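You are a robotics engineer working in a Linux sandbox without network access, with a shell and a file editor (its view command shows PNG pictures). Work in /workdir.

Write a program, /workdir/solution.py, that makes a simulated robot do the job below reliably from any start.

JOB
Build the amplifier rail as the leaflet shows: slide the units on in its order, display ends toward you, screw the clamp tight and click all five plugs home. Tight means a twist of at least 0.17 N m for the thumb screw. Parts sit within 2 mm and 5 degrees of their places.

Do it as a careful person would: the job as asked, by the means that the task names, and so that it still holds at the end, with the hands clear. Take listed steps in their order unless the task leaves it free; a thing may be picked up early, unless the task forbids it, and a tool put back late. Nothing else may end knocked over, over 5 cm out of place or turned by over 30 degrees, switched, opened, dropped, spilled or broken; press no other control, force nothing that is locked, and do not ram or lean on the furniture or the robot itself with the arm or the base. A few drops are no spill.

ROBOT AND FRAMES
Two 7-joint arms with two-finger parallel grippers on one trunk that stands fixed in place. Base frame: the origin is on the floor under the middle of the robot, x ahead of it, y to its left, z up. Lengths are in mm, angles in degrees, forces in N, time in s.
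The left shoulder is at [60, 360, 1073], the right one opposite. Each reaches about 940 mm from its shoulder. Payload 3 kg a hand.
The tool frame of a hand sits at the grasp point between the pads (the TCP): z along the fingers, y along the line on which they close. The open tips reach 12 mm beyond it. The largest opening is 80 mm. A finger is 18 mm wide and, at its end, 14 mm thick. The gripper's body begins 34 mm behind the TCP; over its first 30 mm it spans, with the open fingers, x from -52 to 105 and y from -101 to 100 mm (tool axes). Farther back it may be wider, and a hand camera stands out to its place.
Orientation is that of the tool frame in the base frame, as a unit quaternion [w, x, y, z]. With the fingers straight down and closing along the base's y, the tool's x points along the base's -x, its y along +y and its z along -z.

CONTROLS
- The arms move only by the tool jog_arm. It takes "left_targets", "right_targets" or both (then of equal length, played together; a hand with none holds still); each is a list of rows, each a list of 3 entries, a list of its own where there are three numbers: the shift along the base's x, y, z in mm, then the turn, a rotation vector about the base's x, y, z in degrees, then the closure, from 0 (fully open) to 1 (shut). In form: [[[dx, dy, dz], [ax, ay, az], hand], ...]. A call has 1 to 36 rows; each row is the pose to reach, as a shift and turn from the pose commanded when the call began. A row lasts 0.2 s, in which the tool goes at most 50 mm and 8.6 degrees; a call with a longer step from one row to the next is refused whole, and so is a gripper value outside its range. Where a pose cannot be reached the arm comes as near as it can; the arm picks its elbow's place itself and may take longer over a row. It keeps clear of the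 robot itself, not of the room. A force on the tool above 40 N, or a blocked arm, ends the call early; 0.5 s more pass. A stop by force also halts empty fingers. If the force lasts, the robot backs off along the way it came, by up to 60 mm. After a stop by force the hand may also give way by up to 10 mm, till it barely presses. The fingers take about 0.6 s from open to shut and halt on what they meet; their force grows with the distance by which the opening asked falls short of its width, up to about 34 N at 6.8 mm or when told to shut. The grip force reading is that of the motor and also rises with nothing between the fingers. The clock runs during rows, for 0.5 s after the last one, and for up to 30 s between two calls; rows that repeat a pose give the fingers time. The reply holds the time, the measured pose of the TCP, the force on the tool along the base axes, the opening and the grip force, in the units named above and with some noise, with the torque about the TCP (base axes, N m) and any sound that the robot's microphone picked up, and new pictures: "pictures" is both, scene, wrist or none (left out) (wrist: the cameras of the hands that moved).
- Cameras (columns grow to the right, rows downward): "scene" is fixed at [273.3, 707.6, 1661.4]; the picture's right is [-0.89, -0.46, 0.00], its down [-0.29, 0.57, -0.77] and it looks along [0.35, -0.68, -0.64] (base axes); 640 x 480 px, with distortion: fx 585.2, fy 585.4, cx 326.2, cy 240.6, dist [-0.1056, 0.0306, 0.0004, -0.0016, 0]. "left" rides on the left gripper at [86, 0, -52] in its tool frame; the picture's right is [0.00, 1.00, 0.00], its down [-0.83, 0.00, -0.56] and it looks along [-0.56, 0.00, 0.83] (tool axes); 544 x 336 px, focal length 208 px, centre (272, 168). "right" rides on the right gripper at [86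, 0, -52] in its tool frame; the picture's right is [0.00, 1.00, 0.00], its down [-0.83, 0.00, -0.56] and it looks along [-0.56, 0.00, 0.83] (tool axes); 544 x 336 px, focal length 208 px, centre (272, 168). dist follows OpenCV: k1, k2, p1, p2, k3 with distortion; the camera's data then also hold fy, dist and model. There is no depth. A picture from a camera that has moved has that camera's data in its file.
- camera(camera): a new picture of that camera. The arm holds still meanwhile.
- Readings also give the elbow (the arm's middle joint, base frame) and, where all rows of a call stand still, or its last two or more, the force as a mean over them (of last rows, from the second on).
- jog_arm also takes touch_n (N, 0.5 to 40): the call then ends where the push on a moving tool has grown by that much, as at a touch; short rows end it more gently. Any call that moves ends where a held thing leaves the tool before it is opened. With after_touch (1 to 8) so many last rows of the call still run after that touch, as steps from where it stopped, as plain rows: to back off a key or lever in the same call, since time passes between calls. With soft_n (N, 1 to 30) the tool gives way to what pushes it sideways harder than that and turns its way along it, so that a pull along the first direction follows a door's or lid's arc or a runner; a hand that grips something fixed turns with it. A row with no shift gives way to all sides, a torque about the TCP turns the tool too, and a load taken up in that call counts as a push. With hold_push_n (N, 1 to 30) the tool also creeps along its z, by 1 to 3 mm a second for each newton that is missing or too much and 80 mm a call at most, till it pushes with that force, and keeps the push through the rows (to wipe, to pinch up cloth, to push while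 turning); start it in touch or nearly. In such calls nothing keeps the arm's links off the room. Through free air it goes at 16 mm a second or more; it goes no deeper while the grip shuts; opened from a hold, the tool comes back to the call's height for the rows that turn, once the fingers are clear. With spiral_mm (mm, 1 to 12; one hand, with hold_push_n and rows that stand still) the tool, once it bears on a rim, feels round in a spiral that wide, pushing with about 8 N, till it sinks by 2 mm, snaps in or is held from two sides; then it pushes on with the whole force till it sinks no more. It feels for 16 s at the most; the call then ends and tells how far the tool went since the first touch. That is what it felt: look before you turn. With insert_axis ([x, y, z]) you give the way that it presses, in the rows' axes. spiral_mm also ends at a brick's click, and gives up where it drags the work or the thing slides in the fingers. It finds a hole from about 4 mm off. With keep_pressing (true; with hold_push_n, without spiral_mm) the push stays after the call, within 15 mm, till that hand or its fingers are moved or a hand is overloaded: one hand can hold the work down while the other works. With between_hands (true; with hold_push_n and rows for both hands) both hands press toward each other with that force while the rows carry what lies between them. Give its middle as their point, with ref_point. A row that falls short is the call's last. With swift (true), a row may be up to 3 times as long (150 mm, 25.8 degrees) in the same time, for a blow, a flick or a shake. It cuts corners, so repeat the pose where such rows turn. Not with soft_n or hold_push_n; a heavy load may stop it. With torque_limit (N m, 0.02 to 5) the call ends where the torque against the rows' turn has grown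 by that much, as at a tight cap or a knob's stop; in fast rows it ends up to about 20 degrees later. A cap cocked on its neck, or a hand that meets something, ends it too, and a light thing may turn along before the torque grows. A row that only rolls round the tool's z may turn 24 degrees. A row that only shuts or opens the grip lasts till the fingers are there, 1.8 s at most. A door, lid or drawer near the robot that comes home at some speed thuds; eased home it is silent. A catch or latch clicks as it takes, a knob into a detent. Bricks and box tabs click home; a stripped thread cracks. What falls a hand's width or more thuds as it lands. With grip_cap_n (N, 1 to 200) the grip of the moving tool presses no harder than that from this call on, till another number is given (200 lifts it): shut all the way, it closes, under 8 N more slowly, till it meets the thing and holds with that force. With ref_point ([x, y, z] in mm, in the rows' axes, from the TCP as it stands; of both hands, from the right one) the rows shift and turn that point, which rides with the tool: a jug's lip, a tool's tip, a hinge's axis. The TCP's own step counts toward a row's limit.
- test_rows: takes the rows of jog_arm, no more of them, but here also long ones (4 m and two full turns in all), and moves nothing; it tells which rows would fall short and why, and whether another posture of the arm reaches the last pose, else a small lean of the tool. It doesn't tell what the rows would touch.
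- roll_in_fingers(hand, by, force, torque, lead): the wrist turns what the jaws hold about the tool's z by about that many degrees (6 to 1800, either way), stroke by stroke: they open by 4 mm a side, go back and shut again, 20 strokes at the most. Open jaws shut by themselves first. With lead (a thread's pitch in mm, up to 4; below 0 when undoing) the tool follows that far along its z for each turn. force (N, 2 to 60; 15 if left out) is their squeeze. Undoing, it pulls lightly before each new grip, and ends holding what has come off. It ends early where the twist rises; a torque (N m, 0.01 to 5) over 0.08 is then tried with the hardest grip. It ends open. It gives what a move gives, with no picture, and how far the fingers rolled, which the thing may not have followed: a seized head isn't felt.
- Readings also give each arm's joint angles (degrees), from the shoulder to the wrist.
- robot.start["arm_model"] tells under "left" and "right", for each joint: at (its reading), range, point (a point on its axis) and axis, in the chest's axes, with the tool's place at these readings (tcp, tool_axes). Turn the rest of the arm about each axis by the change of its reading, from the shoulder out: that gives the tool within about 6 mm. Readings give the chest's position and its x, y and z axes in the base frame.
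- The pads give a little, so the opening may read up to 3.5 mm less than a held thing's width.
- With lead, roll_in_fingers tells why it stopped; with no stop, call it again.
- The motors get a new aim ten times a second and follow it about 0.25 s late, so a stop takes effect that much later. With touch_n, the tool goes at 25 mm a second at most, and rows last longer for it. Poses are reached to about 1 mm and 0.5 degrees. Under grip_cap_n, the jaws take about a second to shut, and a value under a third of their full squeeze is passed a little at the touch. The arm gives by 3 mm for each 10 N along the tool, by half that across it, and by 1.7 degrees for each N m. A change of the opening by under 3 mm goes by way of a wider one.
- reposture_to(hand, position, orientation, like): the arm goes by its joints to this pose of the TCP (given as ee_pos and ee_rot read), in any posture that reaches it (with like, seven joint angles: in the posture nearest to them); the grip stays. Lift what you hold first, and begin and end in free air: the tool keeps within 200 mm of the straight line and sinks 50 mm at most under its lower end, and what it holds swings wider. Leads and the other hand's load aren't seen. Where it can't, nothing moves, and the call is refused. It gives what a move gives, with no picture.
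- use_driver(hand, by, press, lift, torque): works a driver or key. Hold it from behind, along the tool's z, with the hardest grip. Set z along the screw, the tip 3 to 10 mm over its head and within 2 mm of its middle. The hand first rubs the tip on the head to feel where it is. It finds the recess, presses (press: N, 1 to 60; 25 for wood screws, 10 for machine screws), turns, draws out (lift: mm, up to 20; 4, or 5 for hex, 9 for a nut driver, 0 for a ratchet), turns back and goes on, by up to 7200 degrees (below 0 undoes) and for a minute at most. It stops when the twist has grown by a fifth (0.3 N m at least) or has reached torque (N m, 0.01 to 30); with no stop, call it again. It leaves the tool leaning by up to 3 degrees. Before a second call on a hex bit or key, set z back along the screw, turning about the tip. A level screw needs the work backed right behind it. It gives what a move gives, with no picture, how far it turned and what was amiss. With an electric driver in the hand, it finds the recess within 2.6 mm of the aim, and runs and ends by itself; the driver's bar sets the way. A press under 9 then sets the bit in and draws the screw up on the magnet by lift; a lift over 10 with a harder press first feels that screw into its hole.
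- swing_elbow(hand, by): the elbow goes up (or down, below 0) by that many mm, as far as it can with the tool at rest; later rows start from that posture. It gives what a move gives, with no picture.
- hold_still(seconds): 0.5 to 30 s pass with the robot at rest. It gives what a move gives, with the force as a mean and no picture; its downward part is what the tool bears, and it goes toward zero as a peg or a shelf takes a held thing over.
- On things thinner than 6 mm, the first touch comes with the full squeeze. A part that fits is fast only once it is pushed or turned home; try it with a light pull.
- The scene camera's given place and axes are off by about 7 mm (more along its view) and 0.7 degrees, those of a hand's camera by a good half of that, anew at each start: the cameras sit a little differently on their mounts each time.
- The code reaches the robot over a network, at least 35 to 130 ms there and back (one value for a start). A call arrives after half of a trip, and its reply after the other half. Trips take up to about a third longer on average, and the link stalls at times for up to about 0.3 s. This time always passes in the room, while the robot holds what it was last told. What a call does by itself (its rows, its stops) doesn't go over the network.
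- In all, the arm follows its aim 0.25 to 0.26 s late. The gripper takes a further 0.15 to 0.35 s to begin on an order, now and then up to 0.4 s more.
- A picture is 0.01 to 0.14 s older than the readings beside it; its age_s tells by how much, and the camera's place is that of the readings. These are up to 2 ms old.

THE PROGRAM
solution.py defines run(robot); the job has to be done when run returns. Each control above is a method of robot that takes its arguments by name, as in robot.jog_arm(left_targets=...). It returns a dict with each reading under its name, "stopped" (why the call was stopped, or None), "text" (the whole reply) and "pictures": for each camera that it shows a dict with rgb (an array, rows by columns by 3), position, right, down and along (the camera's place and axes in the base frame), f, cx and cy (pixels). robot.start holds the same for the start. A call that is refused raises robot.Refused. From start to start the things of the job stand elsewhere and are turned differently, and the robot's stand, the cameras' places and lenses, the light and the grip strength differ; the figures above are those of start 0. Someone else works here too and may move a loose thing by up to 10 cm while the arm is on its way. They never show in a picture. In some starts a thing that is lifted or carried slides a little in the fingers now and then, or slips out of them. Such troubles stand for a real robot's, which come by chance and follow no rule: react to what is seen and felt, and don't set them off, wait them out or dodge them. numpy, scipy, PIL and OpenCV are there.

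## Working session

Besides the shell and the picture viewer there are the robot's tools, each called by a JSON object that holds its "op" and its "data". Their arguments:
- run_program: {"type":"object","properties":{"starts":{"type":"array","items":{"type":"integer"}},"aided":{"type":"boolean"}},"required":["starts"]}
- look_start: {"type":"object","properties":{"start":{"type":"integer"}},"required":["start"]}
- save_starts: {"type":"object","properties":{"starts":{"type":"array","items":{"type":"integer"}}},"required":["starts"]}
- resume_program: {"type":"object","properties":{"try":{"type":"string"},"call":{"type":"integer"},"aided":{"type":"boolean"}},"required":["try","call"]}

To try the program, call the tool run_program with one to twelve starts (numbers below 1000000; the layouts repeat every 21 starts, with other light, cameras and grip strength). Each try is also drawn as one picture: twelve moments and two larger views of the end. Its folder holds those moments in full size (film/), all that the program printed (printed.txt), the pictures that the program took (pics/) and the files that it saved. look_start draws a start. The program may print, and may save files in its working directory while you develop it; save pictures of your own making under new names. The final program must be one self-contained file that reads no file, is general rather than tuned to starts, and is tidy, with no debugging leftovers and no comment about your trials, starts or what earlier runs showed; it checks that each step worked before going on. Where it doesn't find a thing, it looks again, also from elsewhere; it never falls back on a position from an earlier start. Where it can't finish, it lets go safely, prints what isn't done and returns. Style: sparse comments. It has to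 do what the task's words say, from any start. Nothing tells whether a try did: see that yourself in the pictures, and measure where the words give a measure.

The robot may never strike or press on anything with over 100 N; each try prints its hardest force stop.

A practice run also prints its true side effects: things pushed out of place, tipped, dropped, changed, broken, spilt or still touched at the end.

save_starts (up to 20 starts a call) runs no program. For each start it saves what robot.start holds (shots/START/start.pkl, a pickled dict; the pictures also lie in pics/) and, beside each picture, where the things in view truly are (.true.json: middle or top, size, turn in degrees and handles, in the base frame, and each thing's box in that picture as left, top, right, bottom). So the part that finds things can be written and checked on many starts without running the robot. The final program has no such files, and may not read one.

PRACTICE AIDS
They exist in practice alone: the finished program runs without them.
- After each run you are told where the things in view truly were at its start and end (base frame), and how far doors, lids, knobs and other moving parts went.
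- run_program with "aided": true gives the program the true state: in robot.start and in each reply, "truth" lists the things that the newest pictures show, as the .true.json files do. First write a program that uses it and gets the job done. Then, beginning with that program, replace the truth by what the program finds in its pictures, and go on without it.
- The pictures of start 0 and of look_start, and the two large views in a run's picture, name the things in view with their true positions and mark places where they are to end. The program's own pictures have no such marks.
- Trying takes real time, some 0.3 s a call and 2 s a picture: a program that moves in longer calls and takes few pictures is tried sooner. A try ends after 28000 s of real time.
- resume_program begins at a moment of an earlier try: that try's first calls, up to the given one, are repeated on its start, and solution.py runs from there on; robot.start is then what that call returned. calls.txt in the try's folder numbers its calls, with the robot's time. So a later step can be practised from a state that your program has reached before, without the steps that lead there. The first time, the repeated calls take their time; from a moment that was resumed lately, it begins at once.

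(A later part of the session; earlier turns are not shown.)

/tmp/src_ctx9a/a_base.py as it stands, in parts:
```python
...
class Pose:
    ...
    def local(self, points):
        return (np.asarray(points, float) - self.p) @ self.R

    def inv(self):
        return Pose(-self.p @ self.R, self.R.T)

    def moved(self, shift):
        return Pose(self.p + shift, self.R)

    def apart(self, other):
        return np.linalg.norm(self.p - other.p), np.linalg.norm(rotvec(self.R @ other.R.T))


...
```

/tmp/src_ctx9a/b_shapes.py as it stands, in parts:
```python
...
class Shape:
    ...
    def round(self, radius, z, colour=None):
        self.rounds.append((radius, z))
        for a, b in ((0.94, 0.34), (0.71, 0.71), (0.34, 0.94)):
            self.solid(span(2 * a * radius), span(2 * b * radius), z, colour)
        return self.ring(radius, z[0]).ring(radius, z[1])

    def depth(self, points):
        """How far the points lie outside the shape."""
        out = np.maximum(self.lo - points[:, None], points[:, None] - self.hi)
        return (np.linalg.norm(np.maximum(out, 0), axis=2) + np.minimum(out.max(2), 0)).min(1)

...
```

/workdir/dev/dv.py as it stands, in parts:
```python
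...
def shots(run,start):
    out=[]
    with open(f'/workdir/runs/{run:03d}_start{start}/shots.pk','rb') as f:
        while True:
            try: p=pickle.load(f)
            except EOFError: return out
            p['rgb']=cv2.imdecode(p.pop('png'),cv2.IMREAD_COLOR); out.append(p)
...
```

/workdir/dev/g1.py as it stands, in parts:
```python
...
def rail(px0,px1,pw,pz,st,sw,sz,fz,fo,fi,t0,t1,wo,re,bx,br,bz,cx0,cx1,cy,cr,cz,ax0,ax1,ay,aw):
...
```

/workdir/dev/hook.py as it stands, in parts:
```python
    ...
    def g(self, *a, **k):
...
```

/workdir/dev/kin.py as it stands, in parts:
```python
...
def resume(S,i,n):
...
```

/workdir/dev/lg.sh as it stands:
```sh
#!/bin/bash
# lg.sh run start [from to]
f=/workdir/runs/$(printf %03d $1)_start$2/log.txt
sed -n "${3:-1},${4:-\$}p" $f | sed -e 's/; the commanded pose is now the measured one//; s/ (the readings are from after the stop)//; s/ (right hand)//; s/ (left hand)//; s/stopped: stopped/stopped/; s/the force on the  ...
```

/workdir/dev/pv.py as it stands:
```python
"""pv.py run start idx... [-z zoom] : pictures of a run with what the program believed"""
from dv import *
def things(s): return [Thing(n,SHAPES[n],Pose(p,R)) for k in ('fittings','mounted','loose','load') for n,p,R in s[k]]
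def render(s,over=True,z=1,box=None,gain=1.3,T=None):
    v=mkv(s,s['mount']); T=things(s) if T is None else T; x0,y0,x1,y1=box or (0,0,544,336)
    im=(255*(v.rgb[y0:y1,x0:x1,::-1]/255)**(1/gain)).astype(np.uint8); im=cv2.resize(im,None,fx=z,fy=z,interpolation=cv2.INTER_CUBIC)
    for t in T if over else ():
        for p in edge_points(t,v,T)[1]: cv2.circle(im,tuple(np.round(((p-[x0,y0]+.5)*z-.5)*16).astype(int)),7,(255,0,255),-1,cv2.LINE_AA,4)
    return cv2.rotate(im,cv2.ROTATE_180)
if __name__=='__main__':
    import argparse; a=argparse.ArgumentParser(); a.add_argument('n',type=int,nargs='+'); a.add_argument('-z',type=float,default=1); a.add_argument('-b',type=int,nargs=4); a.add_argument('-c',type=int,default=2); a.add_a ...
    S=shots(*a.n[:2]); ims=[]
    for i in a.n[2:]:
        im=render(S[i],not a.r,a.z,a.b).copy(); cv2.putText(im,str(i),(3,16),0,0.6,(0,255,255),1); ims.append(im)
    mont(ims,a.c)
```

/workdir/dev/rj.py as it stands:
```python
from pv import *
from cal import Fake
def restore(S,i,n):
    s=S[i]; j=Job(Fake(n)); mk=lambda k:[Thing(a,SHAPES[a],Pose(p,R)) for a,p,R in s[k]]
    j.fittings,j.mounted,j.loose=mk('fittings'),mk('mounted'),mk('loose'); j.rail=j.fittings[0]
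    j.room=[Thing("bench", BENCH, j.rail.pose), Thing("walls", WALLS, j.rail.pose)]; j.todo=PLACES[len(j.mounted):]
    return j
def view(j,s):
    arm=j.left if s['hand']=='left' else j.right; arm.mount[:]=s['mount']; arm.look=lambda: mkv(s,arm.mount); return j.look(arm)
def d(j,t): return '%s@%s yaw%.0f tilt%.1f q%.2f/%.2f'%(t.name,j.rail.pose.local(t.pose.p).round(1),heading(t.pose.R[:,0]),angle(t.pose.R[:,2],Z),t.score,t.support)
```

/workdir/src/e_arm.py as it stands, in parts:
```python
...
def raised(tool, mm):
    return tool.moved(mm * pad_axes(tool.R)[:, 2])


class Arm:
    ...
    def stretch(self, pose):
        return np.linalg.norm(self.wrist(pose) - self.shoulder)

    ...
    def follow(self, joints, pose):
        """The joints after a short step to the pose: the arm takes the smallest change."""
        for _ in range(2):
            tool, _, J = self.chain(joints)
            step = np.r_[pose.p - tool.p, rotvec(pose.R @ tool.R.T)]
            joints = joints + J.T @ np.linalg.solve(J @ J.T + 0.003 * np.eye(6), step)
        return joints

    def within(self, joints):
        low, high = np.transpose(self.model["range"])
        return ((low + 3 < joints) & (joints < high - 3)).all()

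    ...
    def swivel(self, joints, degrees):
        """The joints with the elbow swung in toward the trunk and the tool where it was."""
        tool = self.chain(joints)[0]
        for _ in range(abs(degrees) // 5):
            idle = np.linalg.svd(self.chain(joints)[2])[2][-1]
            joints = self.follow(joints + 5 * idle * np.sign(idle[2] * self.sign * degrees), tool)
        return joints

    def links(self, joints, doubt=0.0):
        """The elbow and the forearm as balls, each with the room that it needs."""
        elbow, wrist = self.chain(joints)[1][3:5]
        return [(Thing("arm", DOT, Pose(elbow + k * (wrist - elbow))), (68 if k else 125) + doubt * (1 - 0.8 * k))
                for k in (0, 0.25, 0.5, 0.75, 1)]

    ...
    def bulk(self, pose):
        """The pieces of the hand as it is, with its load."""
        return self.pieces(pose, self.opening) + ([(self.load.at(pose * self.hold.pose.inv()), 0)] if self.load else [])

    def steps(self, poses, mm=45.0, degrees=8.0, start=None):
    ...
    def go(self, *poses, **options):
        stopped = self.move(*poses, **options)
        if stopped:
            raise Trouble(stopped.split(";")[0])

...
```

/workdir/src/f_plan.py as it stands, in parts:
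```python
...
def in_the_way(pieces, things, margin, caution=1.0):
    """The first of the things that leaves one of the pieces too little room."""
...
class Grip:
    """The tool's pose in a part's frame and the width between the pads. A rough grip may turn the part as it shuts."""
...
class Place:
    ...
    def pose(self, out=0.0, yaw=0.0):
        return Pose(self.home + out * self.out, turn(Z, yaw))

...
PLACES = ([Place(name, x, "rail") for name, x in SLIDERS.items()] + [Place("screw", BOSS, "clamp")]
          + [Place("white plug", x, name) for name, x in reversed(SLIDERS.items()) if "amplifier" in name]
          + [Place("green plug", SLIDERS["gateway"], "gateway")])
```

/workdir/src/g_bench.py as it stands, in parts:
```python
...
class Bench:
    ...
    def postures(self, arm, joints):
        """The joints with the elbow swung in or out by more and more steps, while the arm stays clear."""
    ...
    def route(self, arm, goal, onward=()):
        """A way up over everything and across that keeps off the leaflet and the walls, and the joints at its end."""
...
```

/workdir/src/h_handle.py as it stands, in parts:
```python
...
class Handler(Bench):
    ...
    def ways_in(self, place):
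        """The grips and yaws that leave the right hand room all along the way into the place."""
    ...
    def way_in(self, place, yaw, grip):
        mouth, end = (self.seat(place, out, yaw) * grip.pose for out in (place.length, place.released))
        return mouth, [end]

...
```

```bash
cd /workdir/dev; export OMP_NUM_THREADS=1 OPENBLAS_NUM_THREADS=1; cat > t44.py <<'E'
from kin import *
def explain(j,arm,goal,onward=()):
    hp,sf=j.hand_passes,j.swing_for
    def hand_passes(a,steps,c):
        r=hp(a,steps,c)
        if not r:
            for p in steps:
                b=in_the_way(a.bulk(p),j.tall,0,c)
                if b or a.stretch(p)>716: print('   hand fails',c,j.rail.pose.local(p.p).round(),b and b.name,round(a.stretch(p))); break
        return r
    def swing_for(a,first,steps):
        r=sf(a,first,steps)
        print('   leg to',j.rail.pose.local(steps[-1].p).round(),'from',first.round(),'->',r and r[0])
        if not r:
            for swing,q in j.postures(a,first):
                doubt=0
                for i,p in enumerate(steps):
                    b,q=q,a.follow(q,p); doubt=min(250,doubt+a.doubt(b,q)); w=in_the_way(a.links(q,doubt),j.tall+j.room[:1],0)
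                    if not a.within(q) or w: print('      swing',swing,'step',i,len(steps),q.round(),'doubt',round(doubt),w and w.name); break
        return r
    j.hand_passes,j.swing_for=hand_passes,swing_for
    print('route',bool(j.route(arm,goal,onward))); del j.hand_passes,j.swing_for
def case(k):
    if k==0:
        S=shots(32,1021); j,r=resume(S,105,1021); a=j.left; a.go(a.aim.moved(-40*Z)); a.go(raised(a.aim,45)); a.opening=r.w['left']=16; return j,a,a.home,()
    S=shots(32,1010); j,r=resume(S,50,1010); a=j.right; part=[p for p in j.loose if p.name=='clamp'][0]; a.go(a.aim.moved(-45*Z)); a.go(a.aim.moved(15*Z))
    grip=Grip(part.pose.inv()*a.aim.moved(-15*Z),50); a.load,a.hold=part,grip; j.loose.remove(part); a.opening=50
    yaw=[y for g,y in j.ways_in(PLACES[6]) if max(g.pose.apart(grip.pose))<4][0]
    return (j,a,*j.way_in(PLACES[6],yaw,grip))
if __name__=='__main__':
  for k in (0,1):
    j,a,goal,onward=case(k); print(a.joints.round(),np.array(a.model['range']).T); explain(j,a,goal,onward)
E
python t44.py
```

```text
[ 161.  -72. -112.  121. -126.  100.  -46.] [[-164.  -99. -164.    6. -164.  -33. -209.]
 [ 164.   99.  164.  174.  164.  179.  119.]]
   leg to [-638. -374.  260.] from [ 157.  -68. -105.  124. -122.  101.  -49.] -> None
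      swing 0 step 12 17 [ 68. -98. -71. 163. -87. 101.  14.] doubt 250 None
      swing 1 step 2 17 [ 134.  -98.  -91.  142. -137.  118.  -40.] doubt 90 None
   leg to [-150. -150.  130.] from [ 157.  -68. -105.  124. -122.  101.  -49.] -> 1
   leg to [-150. -150.  260.] from [ 159.  -90.  -96.  119. -139.  117.  -61.] -> None
      swing 0 step 2 17 [ 156.  -99.  -88.  119. -138.  119.  -42.] doubt 90 None
   leg to [  -0. -150.  130.] from [ 157.  -68. -105.  124. -122.  101.  -49.] -> None
      swing 0 step 0 5 [ 163.  -70. -106.  118. -121.  103.  -49.] doubt 30 None
      swing 1 step 1 5 [ 165.  -91.  -96.  114. -139.  118.  -60.] doubt 60 None
   hand fails 0.6 [ 80. -90. 239.] None 718
route False
[  -6.   50.  -10.   90.   11.   42. -201.] [[-164.  -99. -164.    6. -164.  -33. -209.]
 [ 164.   99.  164.  174.  164.  179.  119.]]
   leg to [151.  -1. 121.] from [  -5.   40.  -12.   92.   10.   49. -200.] -> 0
   leg to [99. -1. 31.] from [ 30.  50. -23.  79.  22.  56. -88.] -> 0
route True
```

```bash
cd /workdir/dev; export OMP_NUM_THREADS=1 OPENBLAS_NUM_THREADS=1; cat > t45.py <<'E'
from rj import *
import glob
S=shots(32,1021)
for i,s in enumerate(S):
    if s['hand']=='left': print(i,s['name'],s['tcp'].round(),s['R'][:,2].round(2),s['joints'].round())
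for d in sorted(glob.glob('/workdir/runs/03*_start*')):
    r,st=map(int,d.split('/')[-1].split('_start')); S=shots(r,st); out=[]
    for h in ('left','right'):
        Q=np.array([s['joints'] for s in S if s['hand']==h]); out.append('%s q1 %4.0f..%4.0f q2 %4.0f q3 %4.0f..%4.0f q5 %4.0f'%(h[0],Q[:,0].min(),Q[:,0].max(),Q[:,1].min(),Q[:,2].min(),Q[:,2].max(),np.abs(Q[:,4]).max()))
    print(st,*out)
E
python t45.py; cd ..; W=150 dev/lg.sh 32 1021 | grep -E 'tuck|hover|put_down|put_away|!!' | tail -62 | head -30
```

```text
10 survey [ 589. -108.  903.] [ 0.  0. -1.] [36. 38.  6. 88. -5. 54. 24.]
11 survey [705. -19. 899.] [-0. -0. -1.] [ 18.  48.  18.  73. -16.  61. -62.]
12 survey [665.  63. 900.] [-0.  0. -1.] [  -1.   38.   32.   97.  -24.   53. -130.]
13 survey [766.  93. 901.] [-0. -0. -1.] [18. 48.  4. 71. -3. 61.  2.]
14 survey [595.  66. 900.] [ 0. -0. -1.] [ 29.  23.   0. 114.  -0.  43.  39.]
15 survey [636. -66. 902.] [-0. -0. -1.] [40. 40. -5. 85.  4. 55. 84.]
59 hover [801.  93. 804.] [ 0.14 -0.21 -0.97] [ 28.  59. -13.  71.  29.  42. -55.]
60 check_hold [ 557. -301.  789.] [ 0.2  -0.17 -0.97] [ 66.  71. -23.  55.  24.  43.   5.]
72 look_for [ 589. -115.  895.] [-0.  0. -1.] [ 65.  44. -30.  86.  24.  57.  11.]
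73 look_for [706. -10. 900.] [ 0. -0. -1.] [ 40.  47. -15.  75.  13.  60. -81.]
74 look_for [663.  69. 904.] [ 0.   -0.01 -1.  ] [  32.   32.   -7.   99.    5.   49. -138.]
75 look_for [763.  94. 902.] [-0. -0. -1.] [ 42.  52. -32.  71.  28.  64.  -5.]
76 look_for [589.  62. 909.] [-0.  0. -1.] [ 67.  28. -40. 113.  24.  47.  14.]
77 look_for [643. -68. 906.] [-0. -0. -1.] [ 65.  49. -40.  81.  33.  62.  60.]
101 hover [575.  74. 806.] [-0.   -0.57 -0.82] [ 134.  -73. -116.  121.  -63.   28.  -38.]
102 views_of [575.  58. 889.] [-0. -0. -1.] [ 150.  -49. -112.  113.  -55.   58.  -15.]
103 views_of [576.  57. 891.] [ 0. -0. -1.] [ 155.  -41. -120.  114.  -46.   53.   71.]
104 hover [574.  75. 806.] [-0.01 -0.57 -0.82] [ 132.  -77. -114.  120.  -68.   32.  -36.]
105 check_hold [564.  51. 795.] [ 0.71  0.41 -0.58] [ 161.  -72. -112.  121. -127.  100.  -45.]
20 l q1   -8..  36 q2   20 q3   -9..  34 q5   24 r q1  -24.. 103 q2   12 q3  -60..  41 q5   61
33 l q1   -5..  58 q2   20 q3  -23..  31 q5   25 r q1  -30..  58 q2   12 q3  -44..  37 q5   64
34 l q1    1..  67 q2   23 q3  -24..  30 q5   34 r q1  -45..  80 q2   12 q3  -54..  42 q5   64
36 l q1   -2..  42 q2   20 q3  -17..  26 q5   19 r q1  -19..  46 q2   12 q3  -29..  39 q5   66
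38 l q1  -11..  31 q2   24 q3   -8..  33 q5   33 r q1   -8..  88 q2   15 q3  -56..  31 q5  147
40 l q1 -123..  28 q2  -73 q3   12.. 141 q5   61 r q1  -27..  93 q2   12 q3  -51..  43 q5   76
74 l q1   -0..  54 q2   24 q3  -37..  31 q5   89 r q1  -44..  94 q2   13 q3  -55..  40 q5   58
79 l q1    4..  86 q2   20 q3  -65..  20 q5   76 r q1  -28..  41 q2   11 q3  -31..  36 q5   68
84 l q1   -7..  42 q2   17 q3  -18..  27 q5   21 r q1   -9..  70 q2   12 q3  -70..  36 q5   82
85 l q1   -9..  34 q2   17 q3  -14..  30 q5   22 r q1  -13..  88 q2   11 q3  -62..  36 q5   84
86 l q1  -10..  52 q2   24 q3  -26..  32 q5   27 r q1   -8..  72 q2   15 q3  -40..  33 q5   41
87 l q1    5..  58 q2   21 q3  -34..  19 q5   42 r q1  -27..  55 q2   12 q3  -26..  38 q5   42
88 l q1   -4..  38 q2   21 q3  -16..  25 q5   45 r q1   -8..  64 q2   16 q3  -59..  32 q5  141
89 l q1   -2..  66 q2   20 q3  -42..  27 q5   45 r q1  -19..  71 q2   11 q3  -65..  41 q5   84
90 l q1  -35..  54 q2   18 q3   -9..  68 q5   66 r q1  -13..  95 q2   14 q3  -52..  38 q5   44
91 l q1    2..  46 q2   18 q3  -19..  18 q5   13 r q1  -11..  80 q2   11 q3  -50..  38 q5   73
92 l q1   -4..  38 q2   25 q3  -14..  24 q5   18 r q1   -8..  80 q2   15 q3  -52..  31 q5   83
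93 l q1   -3..  39 q2   24 q3   -3..  34 q5   26 r q1  -30..  55 q2   12 q3  -32..  42 q5   53
94 l q1   -7..  37 q2   20 q3   -4..  32 q5   23 r q1  -18..  93 q2   12 q3  -58..  36 q5   32
98 l q1    3..  67 q2   25 q3  -38..  16 q5   43 r q1  -10..  90 q2   16 q3  -63..  34 q5   36
1003 l q1  -36..  71 q2   20 q3  -42..  72 q5   62 r q1  -16..  39 q2   12 q3  -24..  36 q5   62
1005 l q1   -1..  81 q2   27 q3  -45..  26 q5   40 r q1  -18..  64 q2   16 q3  -54..  42 q5  152
1010 l q1    0.. 159 q2  -80 q3 -132..  19 q5   75 r q1   -8..  71 q2   16 q3  -48..  31 q5   49
1013 l q1   -4..  73 q2   20 q3  -46..  30 q5   49 r q1  -23..  63 q2   11 q3  -56..  37 q5   66
1019 l q1    0..  41 q2   23 q3  -19..  30 q5   23 r q1  -44..  96 q2   12 q3  -56..  44 q5   55
102 l q1    2..  76 q2   27 q3  -57..  22 q5   45 r q1  -19..  48 q2   16 q3  -26..  41 q5   64
1020 l q1   -3..  62 q2   20 q3  -27..  28 q5   30 r q1  -16..  64 q2   12 q3  -48..  35 q5   49
1021 l q1   -1.. 161 q2  -77 q3 -120..  32 q5  127 r q1  -39..  81 q2   12 q3  -60..  42 q5   64
1023 l q1    4..  46 q2   20 q3  -21..  21 q5   22 r q1  -19..  47 q2   12 q3  -22..  38 q5   51
1025 l q1  -12..  30 q2   24 q3   -3..  38 q5   43 r q1   -7..  76 q2   15 q3  -55..  30 q5   63
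1027 l q1    6..  51 q2   24 q3  -16..  24 q5   28 r q1  -41..  52 q2   12 q3  -38..  35 q5   74
1028 l q1    2..  46 q2   20 q3  -15..  23 q5   16 r q1  -21..  73 q2   12 q3  -57..  34 q5   73
 321 hover right gateway@[203.6 -141.2 18.1] yaw116 tilt0 q0.56/0.61 grip[0. 0. 27.] z[0. 0. -1.] w72 3
 372 hover right blue amplifier@[492.4 -112.9 18.8] yaw-166 tilt0 q0.88/0.63 grip[0. -0. 21.] z[-0. 0. -1.] w12 3
 394 put_down right pose[450. -120. -0.]
 400 tuck 35
 415 hover right blue amplifier@[450.2 -120. 18.8] yaw-60 tilt0 q0.00/0.00 grip[5. 0. 27.] z[0. 0. -1.] w72 3
 420 tuck 35
 464 hover right red amplifier@[394.8 113.4 18.8] yaw153 tilt0 q0.97/0.69 grip[-0. -0. 21.] z[0. -0.26 -0.97] w12 3
 486 put_down right pose[270. 30. 0.]
 503 hover right red amplifier@[269.6 29.8 18.8] yaw-60 tilt0 q0.00/0.00 grip[5. 0. 27.] z[0. 0. -1.] w72 3
 554 hover right yellow amplifier@[298.7 -107.7 18.8] yaw176 tilt0 q0.90/0.68 grip[5. 0. 27.] z[0. 0. -1.] w72 3
 599 hover right teal amplifier@[449.8 15.2 18.8] yaw20 tilt0 q0.00/0.00 grip[5. 0. 27.] z[0. 0. -1.] w72 3
 643 hover right end unit@[121.5 -109.8 18.] yaw-99 tilt0 q0.66/0.67 grip[5. 0. 27.] z[0. 0. -1.] w72 3
 688 hover right clamp@[367.3 -24.9 10.] yaw-65 tilt0 q0.86/0.70 grip[-5. 0. 17.] z[0. 0. -1.] w50 3
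 735 hover left screw@[-209.6 89. 8.8] yaw123 tilt79 q0.60/0.56 grip[-5.2 0. 55.7] z[0.9 0. -0.44] w24 3
 758 put_down left pose[198.2 -128.2 3.1]
 774 hover right screw@[178.9 -150.6 8.8] yaw140 tilt79 q0.00/0.00 grip[-3.4 0. 51.7] z[0.56 0. -0.83] w23 3
 782 tuck 35
 805 !! stopped in row 17: the held thing left the tool
 805 !! stopped in row 17: the held thing left the tool
 874 hover right screw@[-81.4 -125.6 8.8] yaw74 tilt79 q0.52/0.57 grip[-8. -0. 24.7] z[0.98 -0. 0.18] w12 3
 908 put_down right pose[198.2 -128.2 3.1]
 922 hover right screw@[181.5 -148.2 8.8] yaw140 tilt79 q0.00/0.00 grip[-3.4 0. 51.7] z[0.56 0. -0.83] w23 3
 1142 hover right white plug@[82.3 -119.7 12.] yaw-155 tilt0 q0.66/0.61 grip[-5. 0. 23.3] z[0. 0. -1.] w18 3
 1187 hover right white plug@[-104.2 -150.3 12.] yaw80 tilt0 q0.00/0.00 grip[5. 0. 23.3] z[0. 0. -1.] w18 3
 1219 !! stopped in row 4: touch
 1219 !! stopped in row 4: touch
 1222 put_away right
 1236 hover right white plug@[89. -149.9 12.] yaw60 tilt0 q0.00/0.00 grip[5. 0. 23.3] z[0. 0. -1.] w18 3
 1281 hover right white plug@[-140.3 -9.4 38.] yaw60 tilt0 q0.00/0.00 grip[5. 0. 23.3] z[0. 0. -1.] w18 3
 1325 hover left white plug@[-196.7 -150.2 9.] yaw180 tilt90 q0.00/0.00 grip[0. 11.4 27.3] z[0. -0.82 -0.57] w10 3
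```

```bash
cd /workdir/dev; export OMP_NUM_THREADS=1 OPENBLAS_NUM_THREADS=1; grep -n -E '^ *(2[6-9][0-9]|3[0-2][0-9])\b' ../runs/032_start1010/calls.txt | head -5 | cut -c1-200; sed -n 300,304p ../runs/032_start1010/calls.txt | cut -c1-300; grep -n -E 'elbow' ../runs/032_start1010/log.txt | awk '$2>560 && $2<740' | cut -c1-200; cat > t46.py <<'E'
from t44 import *
S=shots(32,1010); print(S[50]['joints'],S[50]['elbow'])
for dq in (-10,-5,0,5,10):
    j,a,goal,onward=case(1); a.joints=a.swivel(a.joints,dq); print(dq,a.joints.round(),[round(j.room[1].shape.depth(j.room[1].pose.local([b.pose.p]))[0]-r) for b,r in a.links(a.joints)]); explain(j,a,goal,onward)
E
python t46.py
```

```text
260:260 545.6 s jog_arm
261:261 547.8 s jog_arm
262:262 547.9 s camera
263:263 549.8 s jog_arm
264:264 550.9 s jog_arm
300 618.5 s jog_arm
301 623.9 s jog_arm
302 625.5 s jog_arm
303 627.6 s jog_arm
304 627.7 s camera
256:   570      > r [150.3   0.1  43.1] load [146.8   0.9  16. ] F [-0.1 -0.1  0.1] w 71.5 elbow 242.0 | stopped in row 11 (right hand): the force on the tool changed by as much as was asked; the comm
258:   581      > r [69.2 -0.2 43.5] load [65.6  0.5 16.4] F [-0.5 -1.1 -0.3] w 71.5 elbow 209.2 | stopped in row 24 (right hand): the force on the tool changed by as much as was asked; the commanded 
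279:   614      > r [151.5   1.3  41.9] load [145.6   0.6  15.5] F [-0.4 -0.5  0.5] w 71.6 elbow 177.2 | stopped in row 10 (right hand): the force on the tool changed by as much as was asked; the comm
281:   624      > r [84.9  0.2 41.9] load [79.  -0.5 15.5] F [ 1.  -2.4 -0.9] w 71.6 elbow 160.7 | stopped in row 24 (right hand): the force on the tool changed by as much as was asked; the commanded 
292:   633        = None elbow [ 126.4 -465.5  416.4] 0s
322:   719        = None elbow [ 320.7 -465.4  541.1] 0s
323:   733      > r [391.8 -47.8  16.7] load [389.4 -44.9   0.2] F [0.2 0.1 0.5] w 49.4 elbow 222.0 | stopped in row 9 (right hand): the force on the tool changed by as much as was asked; the commande
[  -5.3   46.4  -10.5   91.1   10.7   44.  -200.6] [ 342.2 -400.6 1232.1]
-10 [ -10.   49.   -5.   90.    5.   41. -197.] [-14, 21, 21, 73, 78]
   leg to [151.  -1. 121.] from [ -10.   40.   -5.   92.    4.   49. -197.] -> None
      swing 0 step 0 10 [  -6.   39.   -7.   93.    6.   48. -186.] doubt 0 walls
   leg to [400. -44. 130.] from [ -10.   40.   -5.   92.    4.   49. -197.] -> None
      swing 0 step 0 3 [  -7.   38.   -5.   94.    4.   48. -194.] doubt 0 walls
   leg to [300. -60. 130.] from [ -10.   40.   -5.   92.    4.   49. -197.] -> None
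      swing 0 step 0 5 [  -7.   38.   -5.   96.    4.   47. -194.] doubt 0 walls
   leg to [200. -50. 200.] from [ -10.   40.   -5.   92.    4.   49. -197.] -> None
      swing 0 step 0 8 [  -7.   37.   -5.   95.    4.   49. -194.] doubt 0 walls
route False
-5 [  -8.   50.   -7.   90.    8.   41. -199.] [-7, 27, 26, 75, 81]
   leg to [151.  -1. 121.] from [  -7.   40.   -8.   92.    7.   49. -199.] -> 0
   leg to [99. -1. 31.] from [ 28.  49. -20.  79.  19.  55. -86.] -> 0
route True
0 [  -6.   50.  -10.   90.   11.   42. -201.] [1, 34, 30, 77, 83]
   leg to [151.  -1. 121.] from [  -5.   40.  -12.   92.   10.   49. -200.] -> 0
   leg to [99. -1. 31.] from [ 30.  50. -23.  79.  22.  56. -88.] -> 0
route True
5 [  -3.   50.  -13.   90.   14.   42. -203.] [9, 40, 35, 80, 86]
   leg to [151.  -1. 121.] from [  -2.   41.  -15.   92.   12.   49. -202.] -> 0
   leg to [99. -1. 31.] from [ 33.  50. -26.  78.  25.  57. -89.] -> 0
route True
10 [  -1.   51.  -15.   90.   17.   43. -204.] [17, 47, 40, 82, 88]
   leg to [151.  -1. 121.] from [   1.   41.  -18.   92.   15.   50. -203.] -> 0
   leg to [99. -1. 31.] from [ 34.  51. -29.  78.  27.  57. -90.] -> 0
route True
```

```bash
cd /workdir; W=190 dev/lg.sh 32 1005 | grep -n -m1 -B12 -A95 -E '!! stopped in row 4: the held' | grep -v -E 'pic [0-9]+$|view, view|^[0-9]+- +(rail|board|gateway|clamp|end unit|[a-z]+ amplifier|white plug|green plug)@' | cut -c1-185 | head -75
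```

```text
257- 630 stand_screw screw in the clamp
258- 630 plan_shift screw@[-172.9 81.7 8.8] yaw-112 tilt79 q0.62/0.63 3
259- 630 plan_shift screw@[-172.9 81.7 8.8] yaw-112 tilt79 q0.62/0.63 1.5
260- 630 plan_shift screw@[-172.9 81.7 8.8] yaw-112 tilt79 q0.62/0.63 1.5
261- 630 = [left, grip[-14.9 -0.8 33.1] z[0.77 0.31 -0.56] w37 rough, pose[86.7 -128.3 3.1]] 0s
262- 630 hover left screw@[-172.9 81.7 8.8] yaw-112 tilt79 q0.62/0.63 grip[-14.9 -0.8 33.1] z[0.77 0.31 -0.56] w37 rough 1.5
264- 644 seen screw@[-171.9 82.5 8.8] yaw-113 tilt79 q0.45/0.60
265- 644 = [screw@[-171.9 82.5 8.8] yaw-113 tilt79 q0.45/0.60, view] 1s
266- 644 grasp left screw@[-171.9 82.5 8.8] yaw-113 tilt79 q0.62/0.63 grip[-14.9 -0.8 33.1] z[0.77 0.31 -0.56] w37 rough
267- 653 = None w 9.6 F [0.3 -1.4 1.4] 0s
268- 654 > l [-171.6 80.6 30.2] load [-198.6 93.3 7.8] F [0.9 -0.1 0.4] w 0.2 elbow -287.1 | stopped in row 4: the held thing left the tool
269: 654 !! stopped in row 4: the held thing left the tool
270- 654 !! stopped in row 4: the held thing left the tool
271- 654 recover stopped in row 4: the held thing left the tool
272- 657 views_of [857.25 84.99 753.69]
278- [-65.01 228.03]]
279- 668 = None 
281- leaflet@[39. 205.5 123.6] yaw-89 tilt30 q0.00/0.44
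288- screw@[-161.5 91.5 8.8] yaw-128 tilt79 q0.62/0.59 missing [] mounts [-2.8 1.05 0.94 -0.35 0.21 0.16] [0.07 1.36 -7.7 -0.24 0.47 -0.58] 3s
289- 668 screw_tight screw in the clamp
290- 668 stand_screw screw in the clamp
291- 668 plan_shift screw@[-161.5 91.5 8.8] yaw-128 tilt79 q0.62/0.59 3
292- 668 plan_shift screw@[-161.5 91.5 8.8] yaw-128 tilt79 q0.62/0.59 1.5
293- 668 plan_shift screw@[-161.5 91.5 8.8] yaw-128 tilt79 q0.62/0.59 1.5
294- 668 = [left, grip[-14.9 -0.7 33.1] z[0.77 0.27 -0.59] w36 rough, pose[86.7 -128.3 3.1]] 1s
295- 668 hover left screw@[-161.5 91.5 8.8] yaw-128 tilt79 q0.62/0.59 grip[-14.9 -0.7 33.1] z[0.77 0.27 -0.59] w36 rough 1.5
297- 681 seen screw@[-160.6 91.4 8.8] yaw-129 tilt79 q0.38/0.62
298- 681 = [screw@[-160.6 91.4 8.8] yaw-129 tilt79 q0.38/0.62, view] 0s
299- 681 grasp left screw@[-160.6 91.4 8.8] yaw-129 tilt79 q0.62/0.59 grip[-14.9 -0.7 33.1] z[0.77 0.27 -0.59] w36 rough
300- 690 = None w 8.9 F [-0.1 1.3 1.8] 0s
301- 691 > l [-160. 89.5 30.3] load [-182.8 108.7 6.6] F [-0.2 0.3 4.1] w 0.2 elbow -297.7 | stopped in row 3: touch
302- 691 !! stopped in row 3: touch
303- 691 !! stopped in row 3: touch
304- 691 recover stopped in row 3: touch
305- 695 views_of [866. 73.09 752.3]
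311- [-76.91 223.09]]
312- 708 = None 
314- leaflet@[39. 205.5 123.6] yaw-89 tilt30 q0.00/0.44
321- screw@[-152. 95.9 7.4] yaw-143 tilt78 q0.69/0.67 missing [] mounts [-2.8 1.05 0.94 -0.35 0.21 0.16] [0.07 1.36 -7.7 -0.24 0.47 -0.58] 2s
322- 708 screw_tight screw in the clamp
323- 708 stand_screw screw in the clamp
324- 708 plan_shift screw@[-152. 95.9 7.4] yaw-143 tilt78 q0.69/0.67 3
325- 708 plan_shift screw@[-152. 95.9 7.4] yaw-143 tilt78 q0.69/0.67 1.5
326- 708 plan_shift screw@[-152. 95.9 7.4] yaw-143 tilt78 q0.69/0.67 1.5
327- 708 = [left, grip[-14.7 -0.6 33.3] z[0.76 0.23 -0.61] w34 rough, pose[86.7 -128.3 3.1]] 0s
328- 708 hover left screw@[-152. 95.9 7.4] yaw-143 tilt78 q0.69/0.67 grip[-14.7 -0.6 33.3] z[0.76 0.23 -0.61] w34 rough 1.5
330- 720 seen screw@[-151. 95.4 8.1] yaw-143 tilt77 q0.42/0.67
331- 720 = [screw@[-151. 95.4 8.1] yaw-143 tilt77 q0.42/0.67, view] 1s
332- 720 grasp left screw@[-151. 95.4 8.1] yaw-143 tilt77 q0.69/0.67 grip[-14.7 -0.6 33.3] z[0.76 0.23 -0.61] w34 rough
333- 729 = None w 9.4 F [0.1 1.6 2.8] 0s
334- 730 > l [-150.7 95.4 29.8] load [-167.5 118.7 5.2] F [-0.8 0.1 4.4] w 0.0 elbow -307.7 | stopped in row 3: touch
335- 730 !! stopped in row 3: touch
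336- 730 !! stopped in row 3: touch
337- 730 recover stopped in row 3: touch
338- 734 views_of [870.97 63.09 751.66]
344- [-86.91 213.09]]
345- 748 = None 
347- leaflet@[39. 205.5 123.6] yaw-89 tilt30 q0.00/0.44
354- screw@[-144.1 98.5 8.8] yaw-154 tilt79 q0.70/0.58 missing [] mounts [-2.8 1.05 0.94 -0.35 0.21 0.16] [0.07 1.36 -7.7 -0.24 0.47 -0.58] 1s
355- 748 screw_tight screw in the clamp
356- 748 stand_screw screw in the clamp
357- 748 plan_shift screw@[-144.1 98.5 8.8] yaw-154 tilt79 q0.70/0.58 3
358- 748 = [left, grip[-9.2 0. 56.5] z[0.69 -0. -0.72] w24, pose[86.7 -128.3 3.1]] 0s
359- 748 hover left screw@[-144.1 98.5 8.8] yaw-154 tilt79 q0.70/0.58 grip[-9.2 0. 56.5] z[0.69 -0. -0.72] w24 3
361- 756 seen screw@[-143.2 98.1 8.8] yaw-154 tilt79 q0.56/0.76
362- 756 = [screw@[-143.2 98.1 8.8] yaw-154 tilt79 q0.56/0.76, view] 1s
363- 756 grasp left screw@[-143.2 98.1 8.8] yaw-154 tilt79 q0.70/0.58 grip[-9.2 0. 56.5] z[0.69 -0. -0.72] w24
364- 765 = None w 22.5 F [-0.2 0.2 -0.7] 0s
```

```bash
cd /workdir; W=190 dev/lg.sh 32 102 | grep -n -A16 -m1 'stand_screw' | cut -c1-185; echo; grep -h -A3 -E 'grasp .* rough' runs/03*/log.txt | grep -v '^--' | grep -v pic | cut -c1-170 | sed 's/  */ /g'
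```

```text
237: 646 stand_screw screw in the clamp
238- 646 plan_shift screw@[-172.3 82. 8.8] yaw-113 tilt79 q0.63/0.57 3
239- 646 plan_shift screw@[-172.3 82. 8.8] yaw-113 tilt79 q0.63/0.57 1.5
240- 646 plan_shift screw@[-172.3 82. 8.8] yaw-113 tilt79 q0.63/0.57 1.5
241- 646 = [left, grip[-14.9 -0.8 33.1] z[0.77 0.3 -0.56] w37 rough, pose[-204.6 -135.8 3.1]] 1s
242- 646 hover left screw@[-172.3 82. 8.8] yaw-113 tilt79 q0.63/0.57 grip[-14.9 -0.8 33.1] z[0.77 0.3 -0.56] w37 rough 1.5
243- 660 pic 49
244- 660 seen screw@[-172.5 82.3 8.8] yaw-113 tilt79 q0.39/0.65
245- 660 = [screw@[-172.5 82.3 8.8] yaw-113 tilt79 q0.39/0.65, view] 1s
246- 660 grasp left screw@[-172.5 82.3 8.8] yaw-113 tilt79 q0.63/0.57 grip[-14.9 -0.8 33.1] z[0.77 0.3 -0.56] w37 rough
247- 670 = None w 9.5 F [0.9 -0.1 3.3] 0s
248- 671 put_down left pose[-204.6 -135.8 3.1]
249- 681 > l [-179. -149.6 24.6] load [-203.8 -135.2 3.4] F [-0.4 -0.4 0.] w 9.4 elbow -194.6 | stopped in row 8: touch
250- 684 views_of [625.74 91.1 748.8]
251- 687 pic 50
252- 691 pic 51
253- 695 pic 52

 175 grasp left screw@[-120.5 54.1 8.8] yaw89 tilt79 q0.61/0.49 grip[-4.4 0. 29.9] z[ 0.98 -0. -0.2 ] w62 rough
 184 = None w 57.5 F [-0.6 -0.6 0.3] 0s
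 186 put_down left pose[ -86.7 -128.2 3.1]
 196 > l [-104.7 -149.9 13.7] load [ -86. -128.4 3.6] F [-0.8 -0.7 0.6] w 57.5 elbow -251.8 | stopped in row 8 (left hand): the force on the tool changed by
 180 grasp right screw@[-58.7 65. 8.8] yaw52 tilt79 q0.59/0.54 grip[-4.4 0. 29.9] z[ 0.98 -0. -0.2 ] w38 rough
 189 = None w 10.6 F [-0.6 0.1 -0.5] 0s
 190 put_down right pose[-101.7 -128.2 3.1]
 200 > r [-119.1 -149.4 14.4] load [-101.1 -127.6 3.4] F [0.8 0.6 0.8] w 10.6 elbow 99.6 | stopped in row 8 (right hand): the force on the tool changed by as 
 175 grasp right white plug@[-94.1 -25.8 12. ] yaw-143 tilt0 q0.64/0.74 grip[ 2.7 -1.7 15.2] z[-0.22 0.14 -0.97] w21 rough
 184 = None w 19.6 F [-0.1 -0.1 -0.3] 0s
 185 put_down right pose[330. 60. -0.]
 198 > r [329.5 63.3 15.9] load [330.6 61. 0. ] F [-0.2 0.5 -0.3] w 19.6 elbow 274.6 | stopped in row 9 (right hand): the force on the tool changed by as mu
 974 grasp left white plug@[-118.8 138.6 5. ] yaw-133 tilt90 q0.53/0.64 grip[-11.2 -1.3 12.8] z[ 0.87 0.43 -0.26] w30 rough
 982 = None w 25.9 F [ 0.1 -0.8 0.3] 0s
 983 put_down left pose[-131.8 -117.9 5. ]
 993 > l [-120. -121.8 16.6] load [-132.3 -118.6 4.9] F [ 0.1 -0.2 0.1] w 25.9 elbow -167.5 | stopped in row 8 (left hand): the force on the tool changed by
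 593 grasp right end unit@[353.7 182.9 18. ] yaw-26 tilt0 q0.76/0.63 grip[-0.6 -2.2 37.6] z[ 0.16 0.62 -0.77] w19 rough
 603 = None w 11.5 F [-0.5 -0.1 0.3] 0s
 604 put_down right pose[405. 45. 0.]
 613 > r [407.4 41.1 36.9] load [405.4 43.8 0. ] F [ 0. -0.1 1.1] w 11.5 elbow 342.8 | stopped in row 9 (right hand): the force on the tool changed by as mu
 214 grasp right white plug@[-2.8 84.5 12. ] yaw91 tilt0 q0.62/0.59 grip[-0.7 1.6 24.2] z[ 0.19 -0.46 -0.87] w16 rough
 221 = None w 9.7 F [ 0.3 -0.1 0.7] 0s
 223 put_down right pose[435. 30. 0.]
 235 > r [432. 30.7 23.6] load [434.6 29.8 -0.3] F [-0.2 0.2 0.5] w 9.7 elbow 308.0 | stopped in row 9 (right hand): the force on the tool changed by as muc
 268 grasp right screw@[ -72.4 -116.5 10.6] yaw155 tilt84 q0.62/0.74 grip[-10.7 0. 30. ] z[ 1. -0. -0.1] w59 rough
 278 = None w 57.2 F [-0.3 -0.4 -0.6] 0s
 279 put_down right pose[ -45. -121.6 3.1]
 287 > r [ -44.3 -149. 20.2] load [ -45.1 -121.8 3.4] F [-0.3 -0.3 0.1] w 57.2 elbow 137.8 | stopped in row 8 (right hand): the force on the tool changed by
 240 grasp right green plug@[121. 123.1 12. ] yaw-143 tilt90 q0.77/0.48 grip[ 0.7 11.2 12.5] z[-0.21 -0.97 -0.16] w26 rough
 249 = None w 23.1 F [ 0. -0.1 0.4] 0s
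 250 put_down right pose[ 12.9 -138.2 12. ]
 258 > r [ 15.6 -148.9 29.4] load [ 12.7 -136.8 18.5] F [-0.1 0.1 0.7] w 11.0 elbow 224.3 | stopped in row 10 (right hand): the force on the tool changed b
 402 grasp right end unit@[355.8 166.2 18. ] yaw-16 tilt0 q0.83/0.62 grip[-1.8 -1.4 37.6] z[ 0.51 0.39 -0.77] w60 rough
 411 = None w 11.4 F [-0.3 0.7 -0.4] 0s
 412 put_down right pose[360. -0. 0.]
 415 tuck 35
 931 grasp right white plug@[-33. 120.8 5. ] yaw-133 tilt90 q0.65/0.56 grip[-10.8 -1.4 12.7] z[ 0.93 0.33 -0.18] w30 rough
 941 = None w 26.4 F [-0.9 0.4 0.3] 0s
 942 put_down right pose[ -85.4 -114. 5. ]
 952 > r [ -75.1 -122.7 15.4] load [ -85.4 -114.6 4.9] F [-0.2 -0.2 1.4] w 23.0 elbow 82.4 | stopped in row 10 (right hand): the force on the tool changed by
 644 grasp left screw@[-171.9 82.5 8.8] yaw-113 tilt79 q0.62/0.63 grip[-14.9 -0.8 33.1] z[ 0.77 0.31 -0.56] w37 rough
 653 = None w 9.6 F [ 0.3 -1.4 1.4] 0s
 654 > l [-171.6 80.6 30.2] load [-198.6 93.3 7.8] F [ 0.9 -0.1 0.4] w 0.2 elbow -287.1 | stopped in row 4 (left hand): the held thing left the tool; the
 654 !! stopped in row 4 (left hand): the held thing left the tool
 681 grasp left screw@[-160.6 91.4 8.8] yaw-129 tilt79 q0.62/0.59 grip[-14.9 -0.7 33.1] z[ 0.77 0.27 -0.59] w36 rough
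 690 = None w 8.9 F [-0.1 1.3 1.8] 0s
 691 > l [-160. 89.5 30.3] load [-182.8 108.7 6.6] F [-0.2 0.3 4.1] w 0.2 elbow -297.7 | stopped in row 3 (left hand): the force on the tool changed by 
 691 !! stopped in row 3 (left hand): the force on the tool changed by as much as was asked
 720 grasp left screw@[-151. 95.4 8.1] yaw-143 tilt77 q0.69/0.67 grip[-14.7 -0.6 33.3] z[ 0.76 0.23 -0.61] w34 rough
 729 = None w 9.4 F [0.1 1.6 2.8] 0s
 730 > l [-150.7 95.4 29.8] load [-167.5 118.7 5.2] F [-0.8 0.1 4.4] w 0.0 elbow -307.7 | stopped in row 3 (left hand): the force on the tool changed by 
 730 !! stopped in row 3 (left hand): the force on the tool changed by as much as was asked
 196 grasp right white plug@[-2.6 84.8 12. ] yaw91 tilt0 q0.60/0.47 grip[-0.7 1.6 24.2] z[ 0.19 -0.46 -0.87] w16 rough
 204 = None w 10.1 F [ 0.3 1.4 -0.5] 0s
 206 put_down right pose[435. 30. -0.]
 217 > r [433.6 31.2 24.6] load [434.8 30.8 0.1] F [ 0.7 -0.8 0.1] w 10.1 elbow 317.4 | stopped in row 9 (right hand): the force on the tool changed by as mu
 252 grasp right screw@[ -73.1 -116.2 10. ] yaw155 tilt83 q0.59/0.63 grip[-11.1 0. 30.4] z[ 0.99 0. -0.12] w59 rough
 262 = None w 36.7 F [ 0.2 -0.6 -0.8] 0s
 263 put_down right pose[ -44.9 -121.6 3.1]
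 270 > r [ -46.7 -149.2 24.9] load [ -45.3 -121.6 7.3] F [ 0.4 -0.3 -1. ] w 36.7 elbow 138.3 | stopped in row 3 (right hand): the force on the tool changed by
 195 grasp right white plug@[-93.5 -25.3 12. ] yaw-142 tilt0 q0.55/0.59 grip[ 2.7 -1.7 15.2] z[-0.22 0.14 -0.97] w21 rough
 204 = None w 20.0 F [0.6 0.3 0. ] 0s
 206 put_down right pose[-75. -75. 0.]
 216 > r [-77.9 -74.6 14.7] load [-75.1 -75.7 -0.1] F [ 0.4 -0.6 -0.5] w 19.3 elbow 116.8 | stopped in row 8 (right hand): the force on the tool changed by as mu
 660 grasp left screw@[-172.5 82.3 8.8] yaw-113 tilt79 q0.63/0.57 grip[-14.9 -0.8 33.1] z[ 0.77 0.3 -0.56] w37 rough
 670 = None w 9.5 F [ 0.9 -0.1 3.3] 0s
 671 put_down left pose[-204.6 -135.8 3.1]
 681 > l [-179. -149.6 24.6] load [-203.8 -135.2 3.4] F [-0.4 -0.4 0. ] w 9.4 elbow -194.6 | stopped in row 8 (left hand): the force on the tool changed b
 174 grasp right screw@[-58.9 64.7 8.8] yaw53 tilt79 q0.61/0.64 grip[-4.4 0. 29.9] z[ 0.98 0. -0.2 ] w38 rough
 183 = None w 10.7 F [-0.6 -1. -0.6] 0s
 185 put_down right pose[-101.7 -128.2 3.1]
 195 > r [-119.7 -149.6 12.9] load [-100.9 -127.6 3.1] F [ 0.5 0. -0.3] w 10.7 elbow 122.7 | stopped in row 8 (right hand): the force on the tool changed by
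 169 grasp right screw@[-120.7 53.7 8.8] yaw90 tilt79 q0.62/0.62 grip[-6.4 0.5 29.8] z[ 0.98 -0.2 -0.03] w59 rough
 178 = None w 10.7 F [ 0.7 -0.6 0.3] 0s
 180 put_down right pose[478. 109.9 3.1]
 183 tuck 35
```

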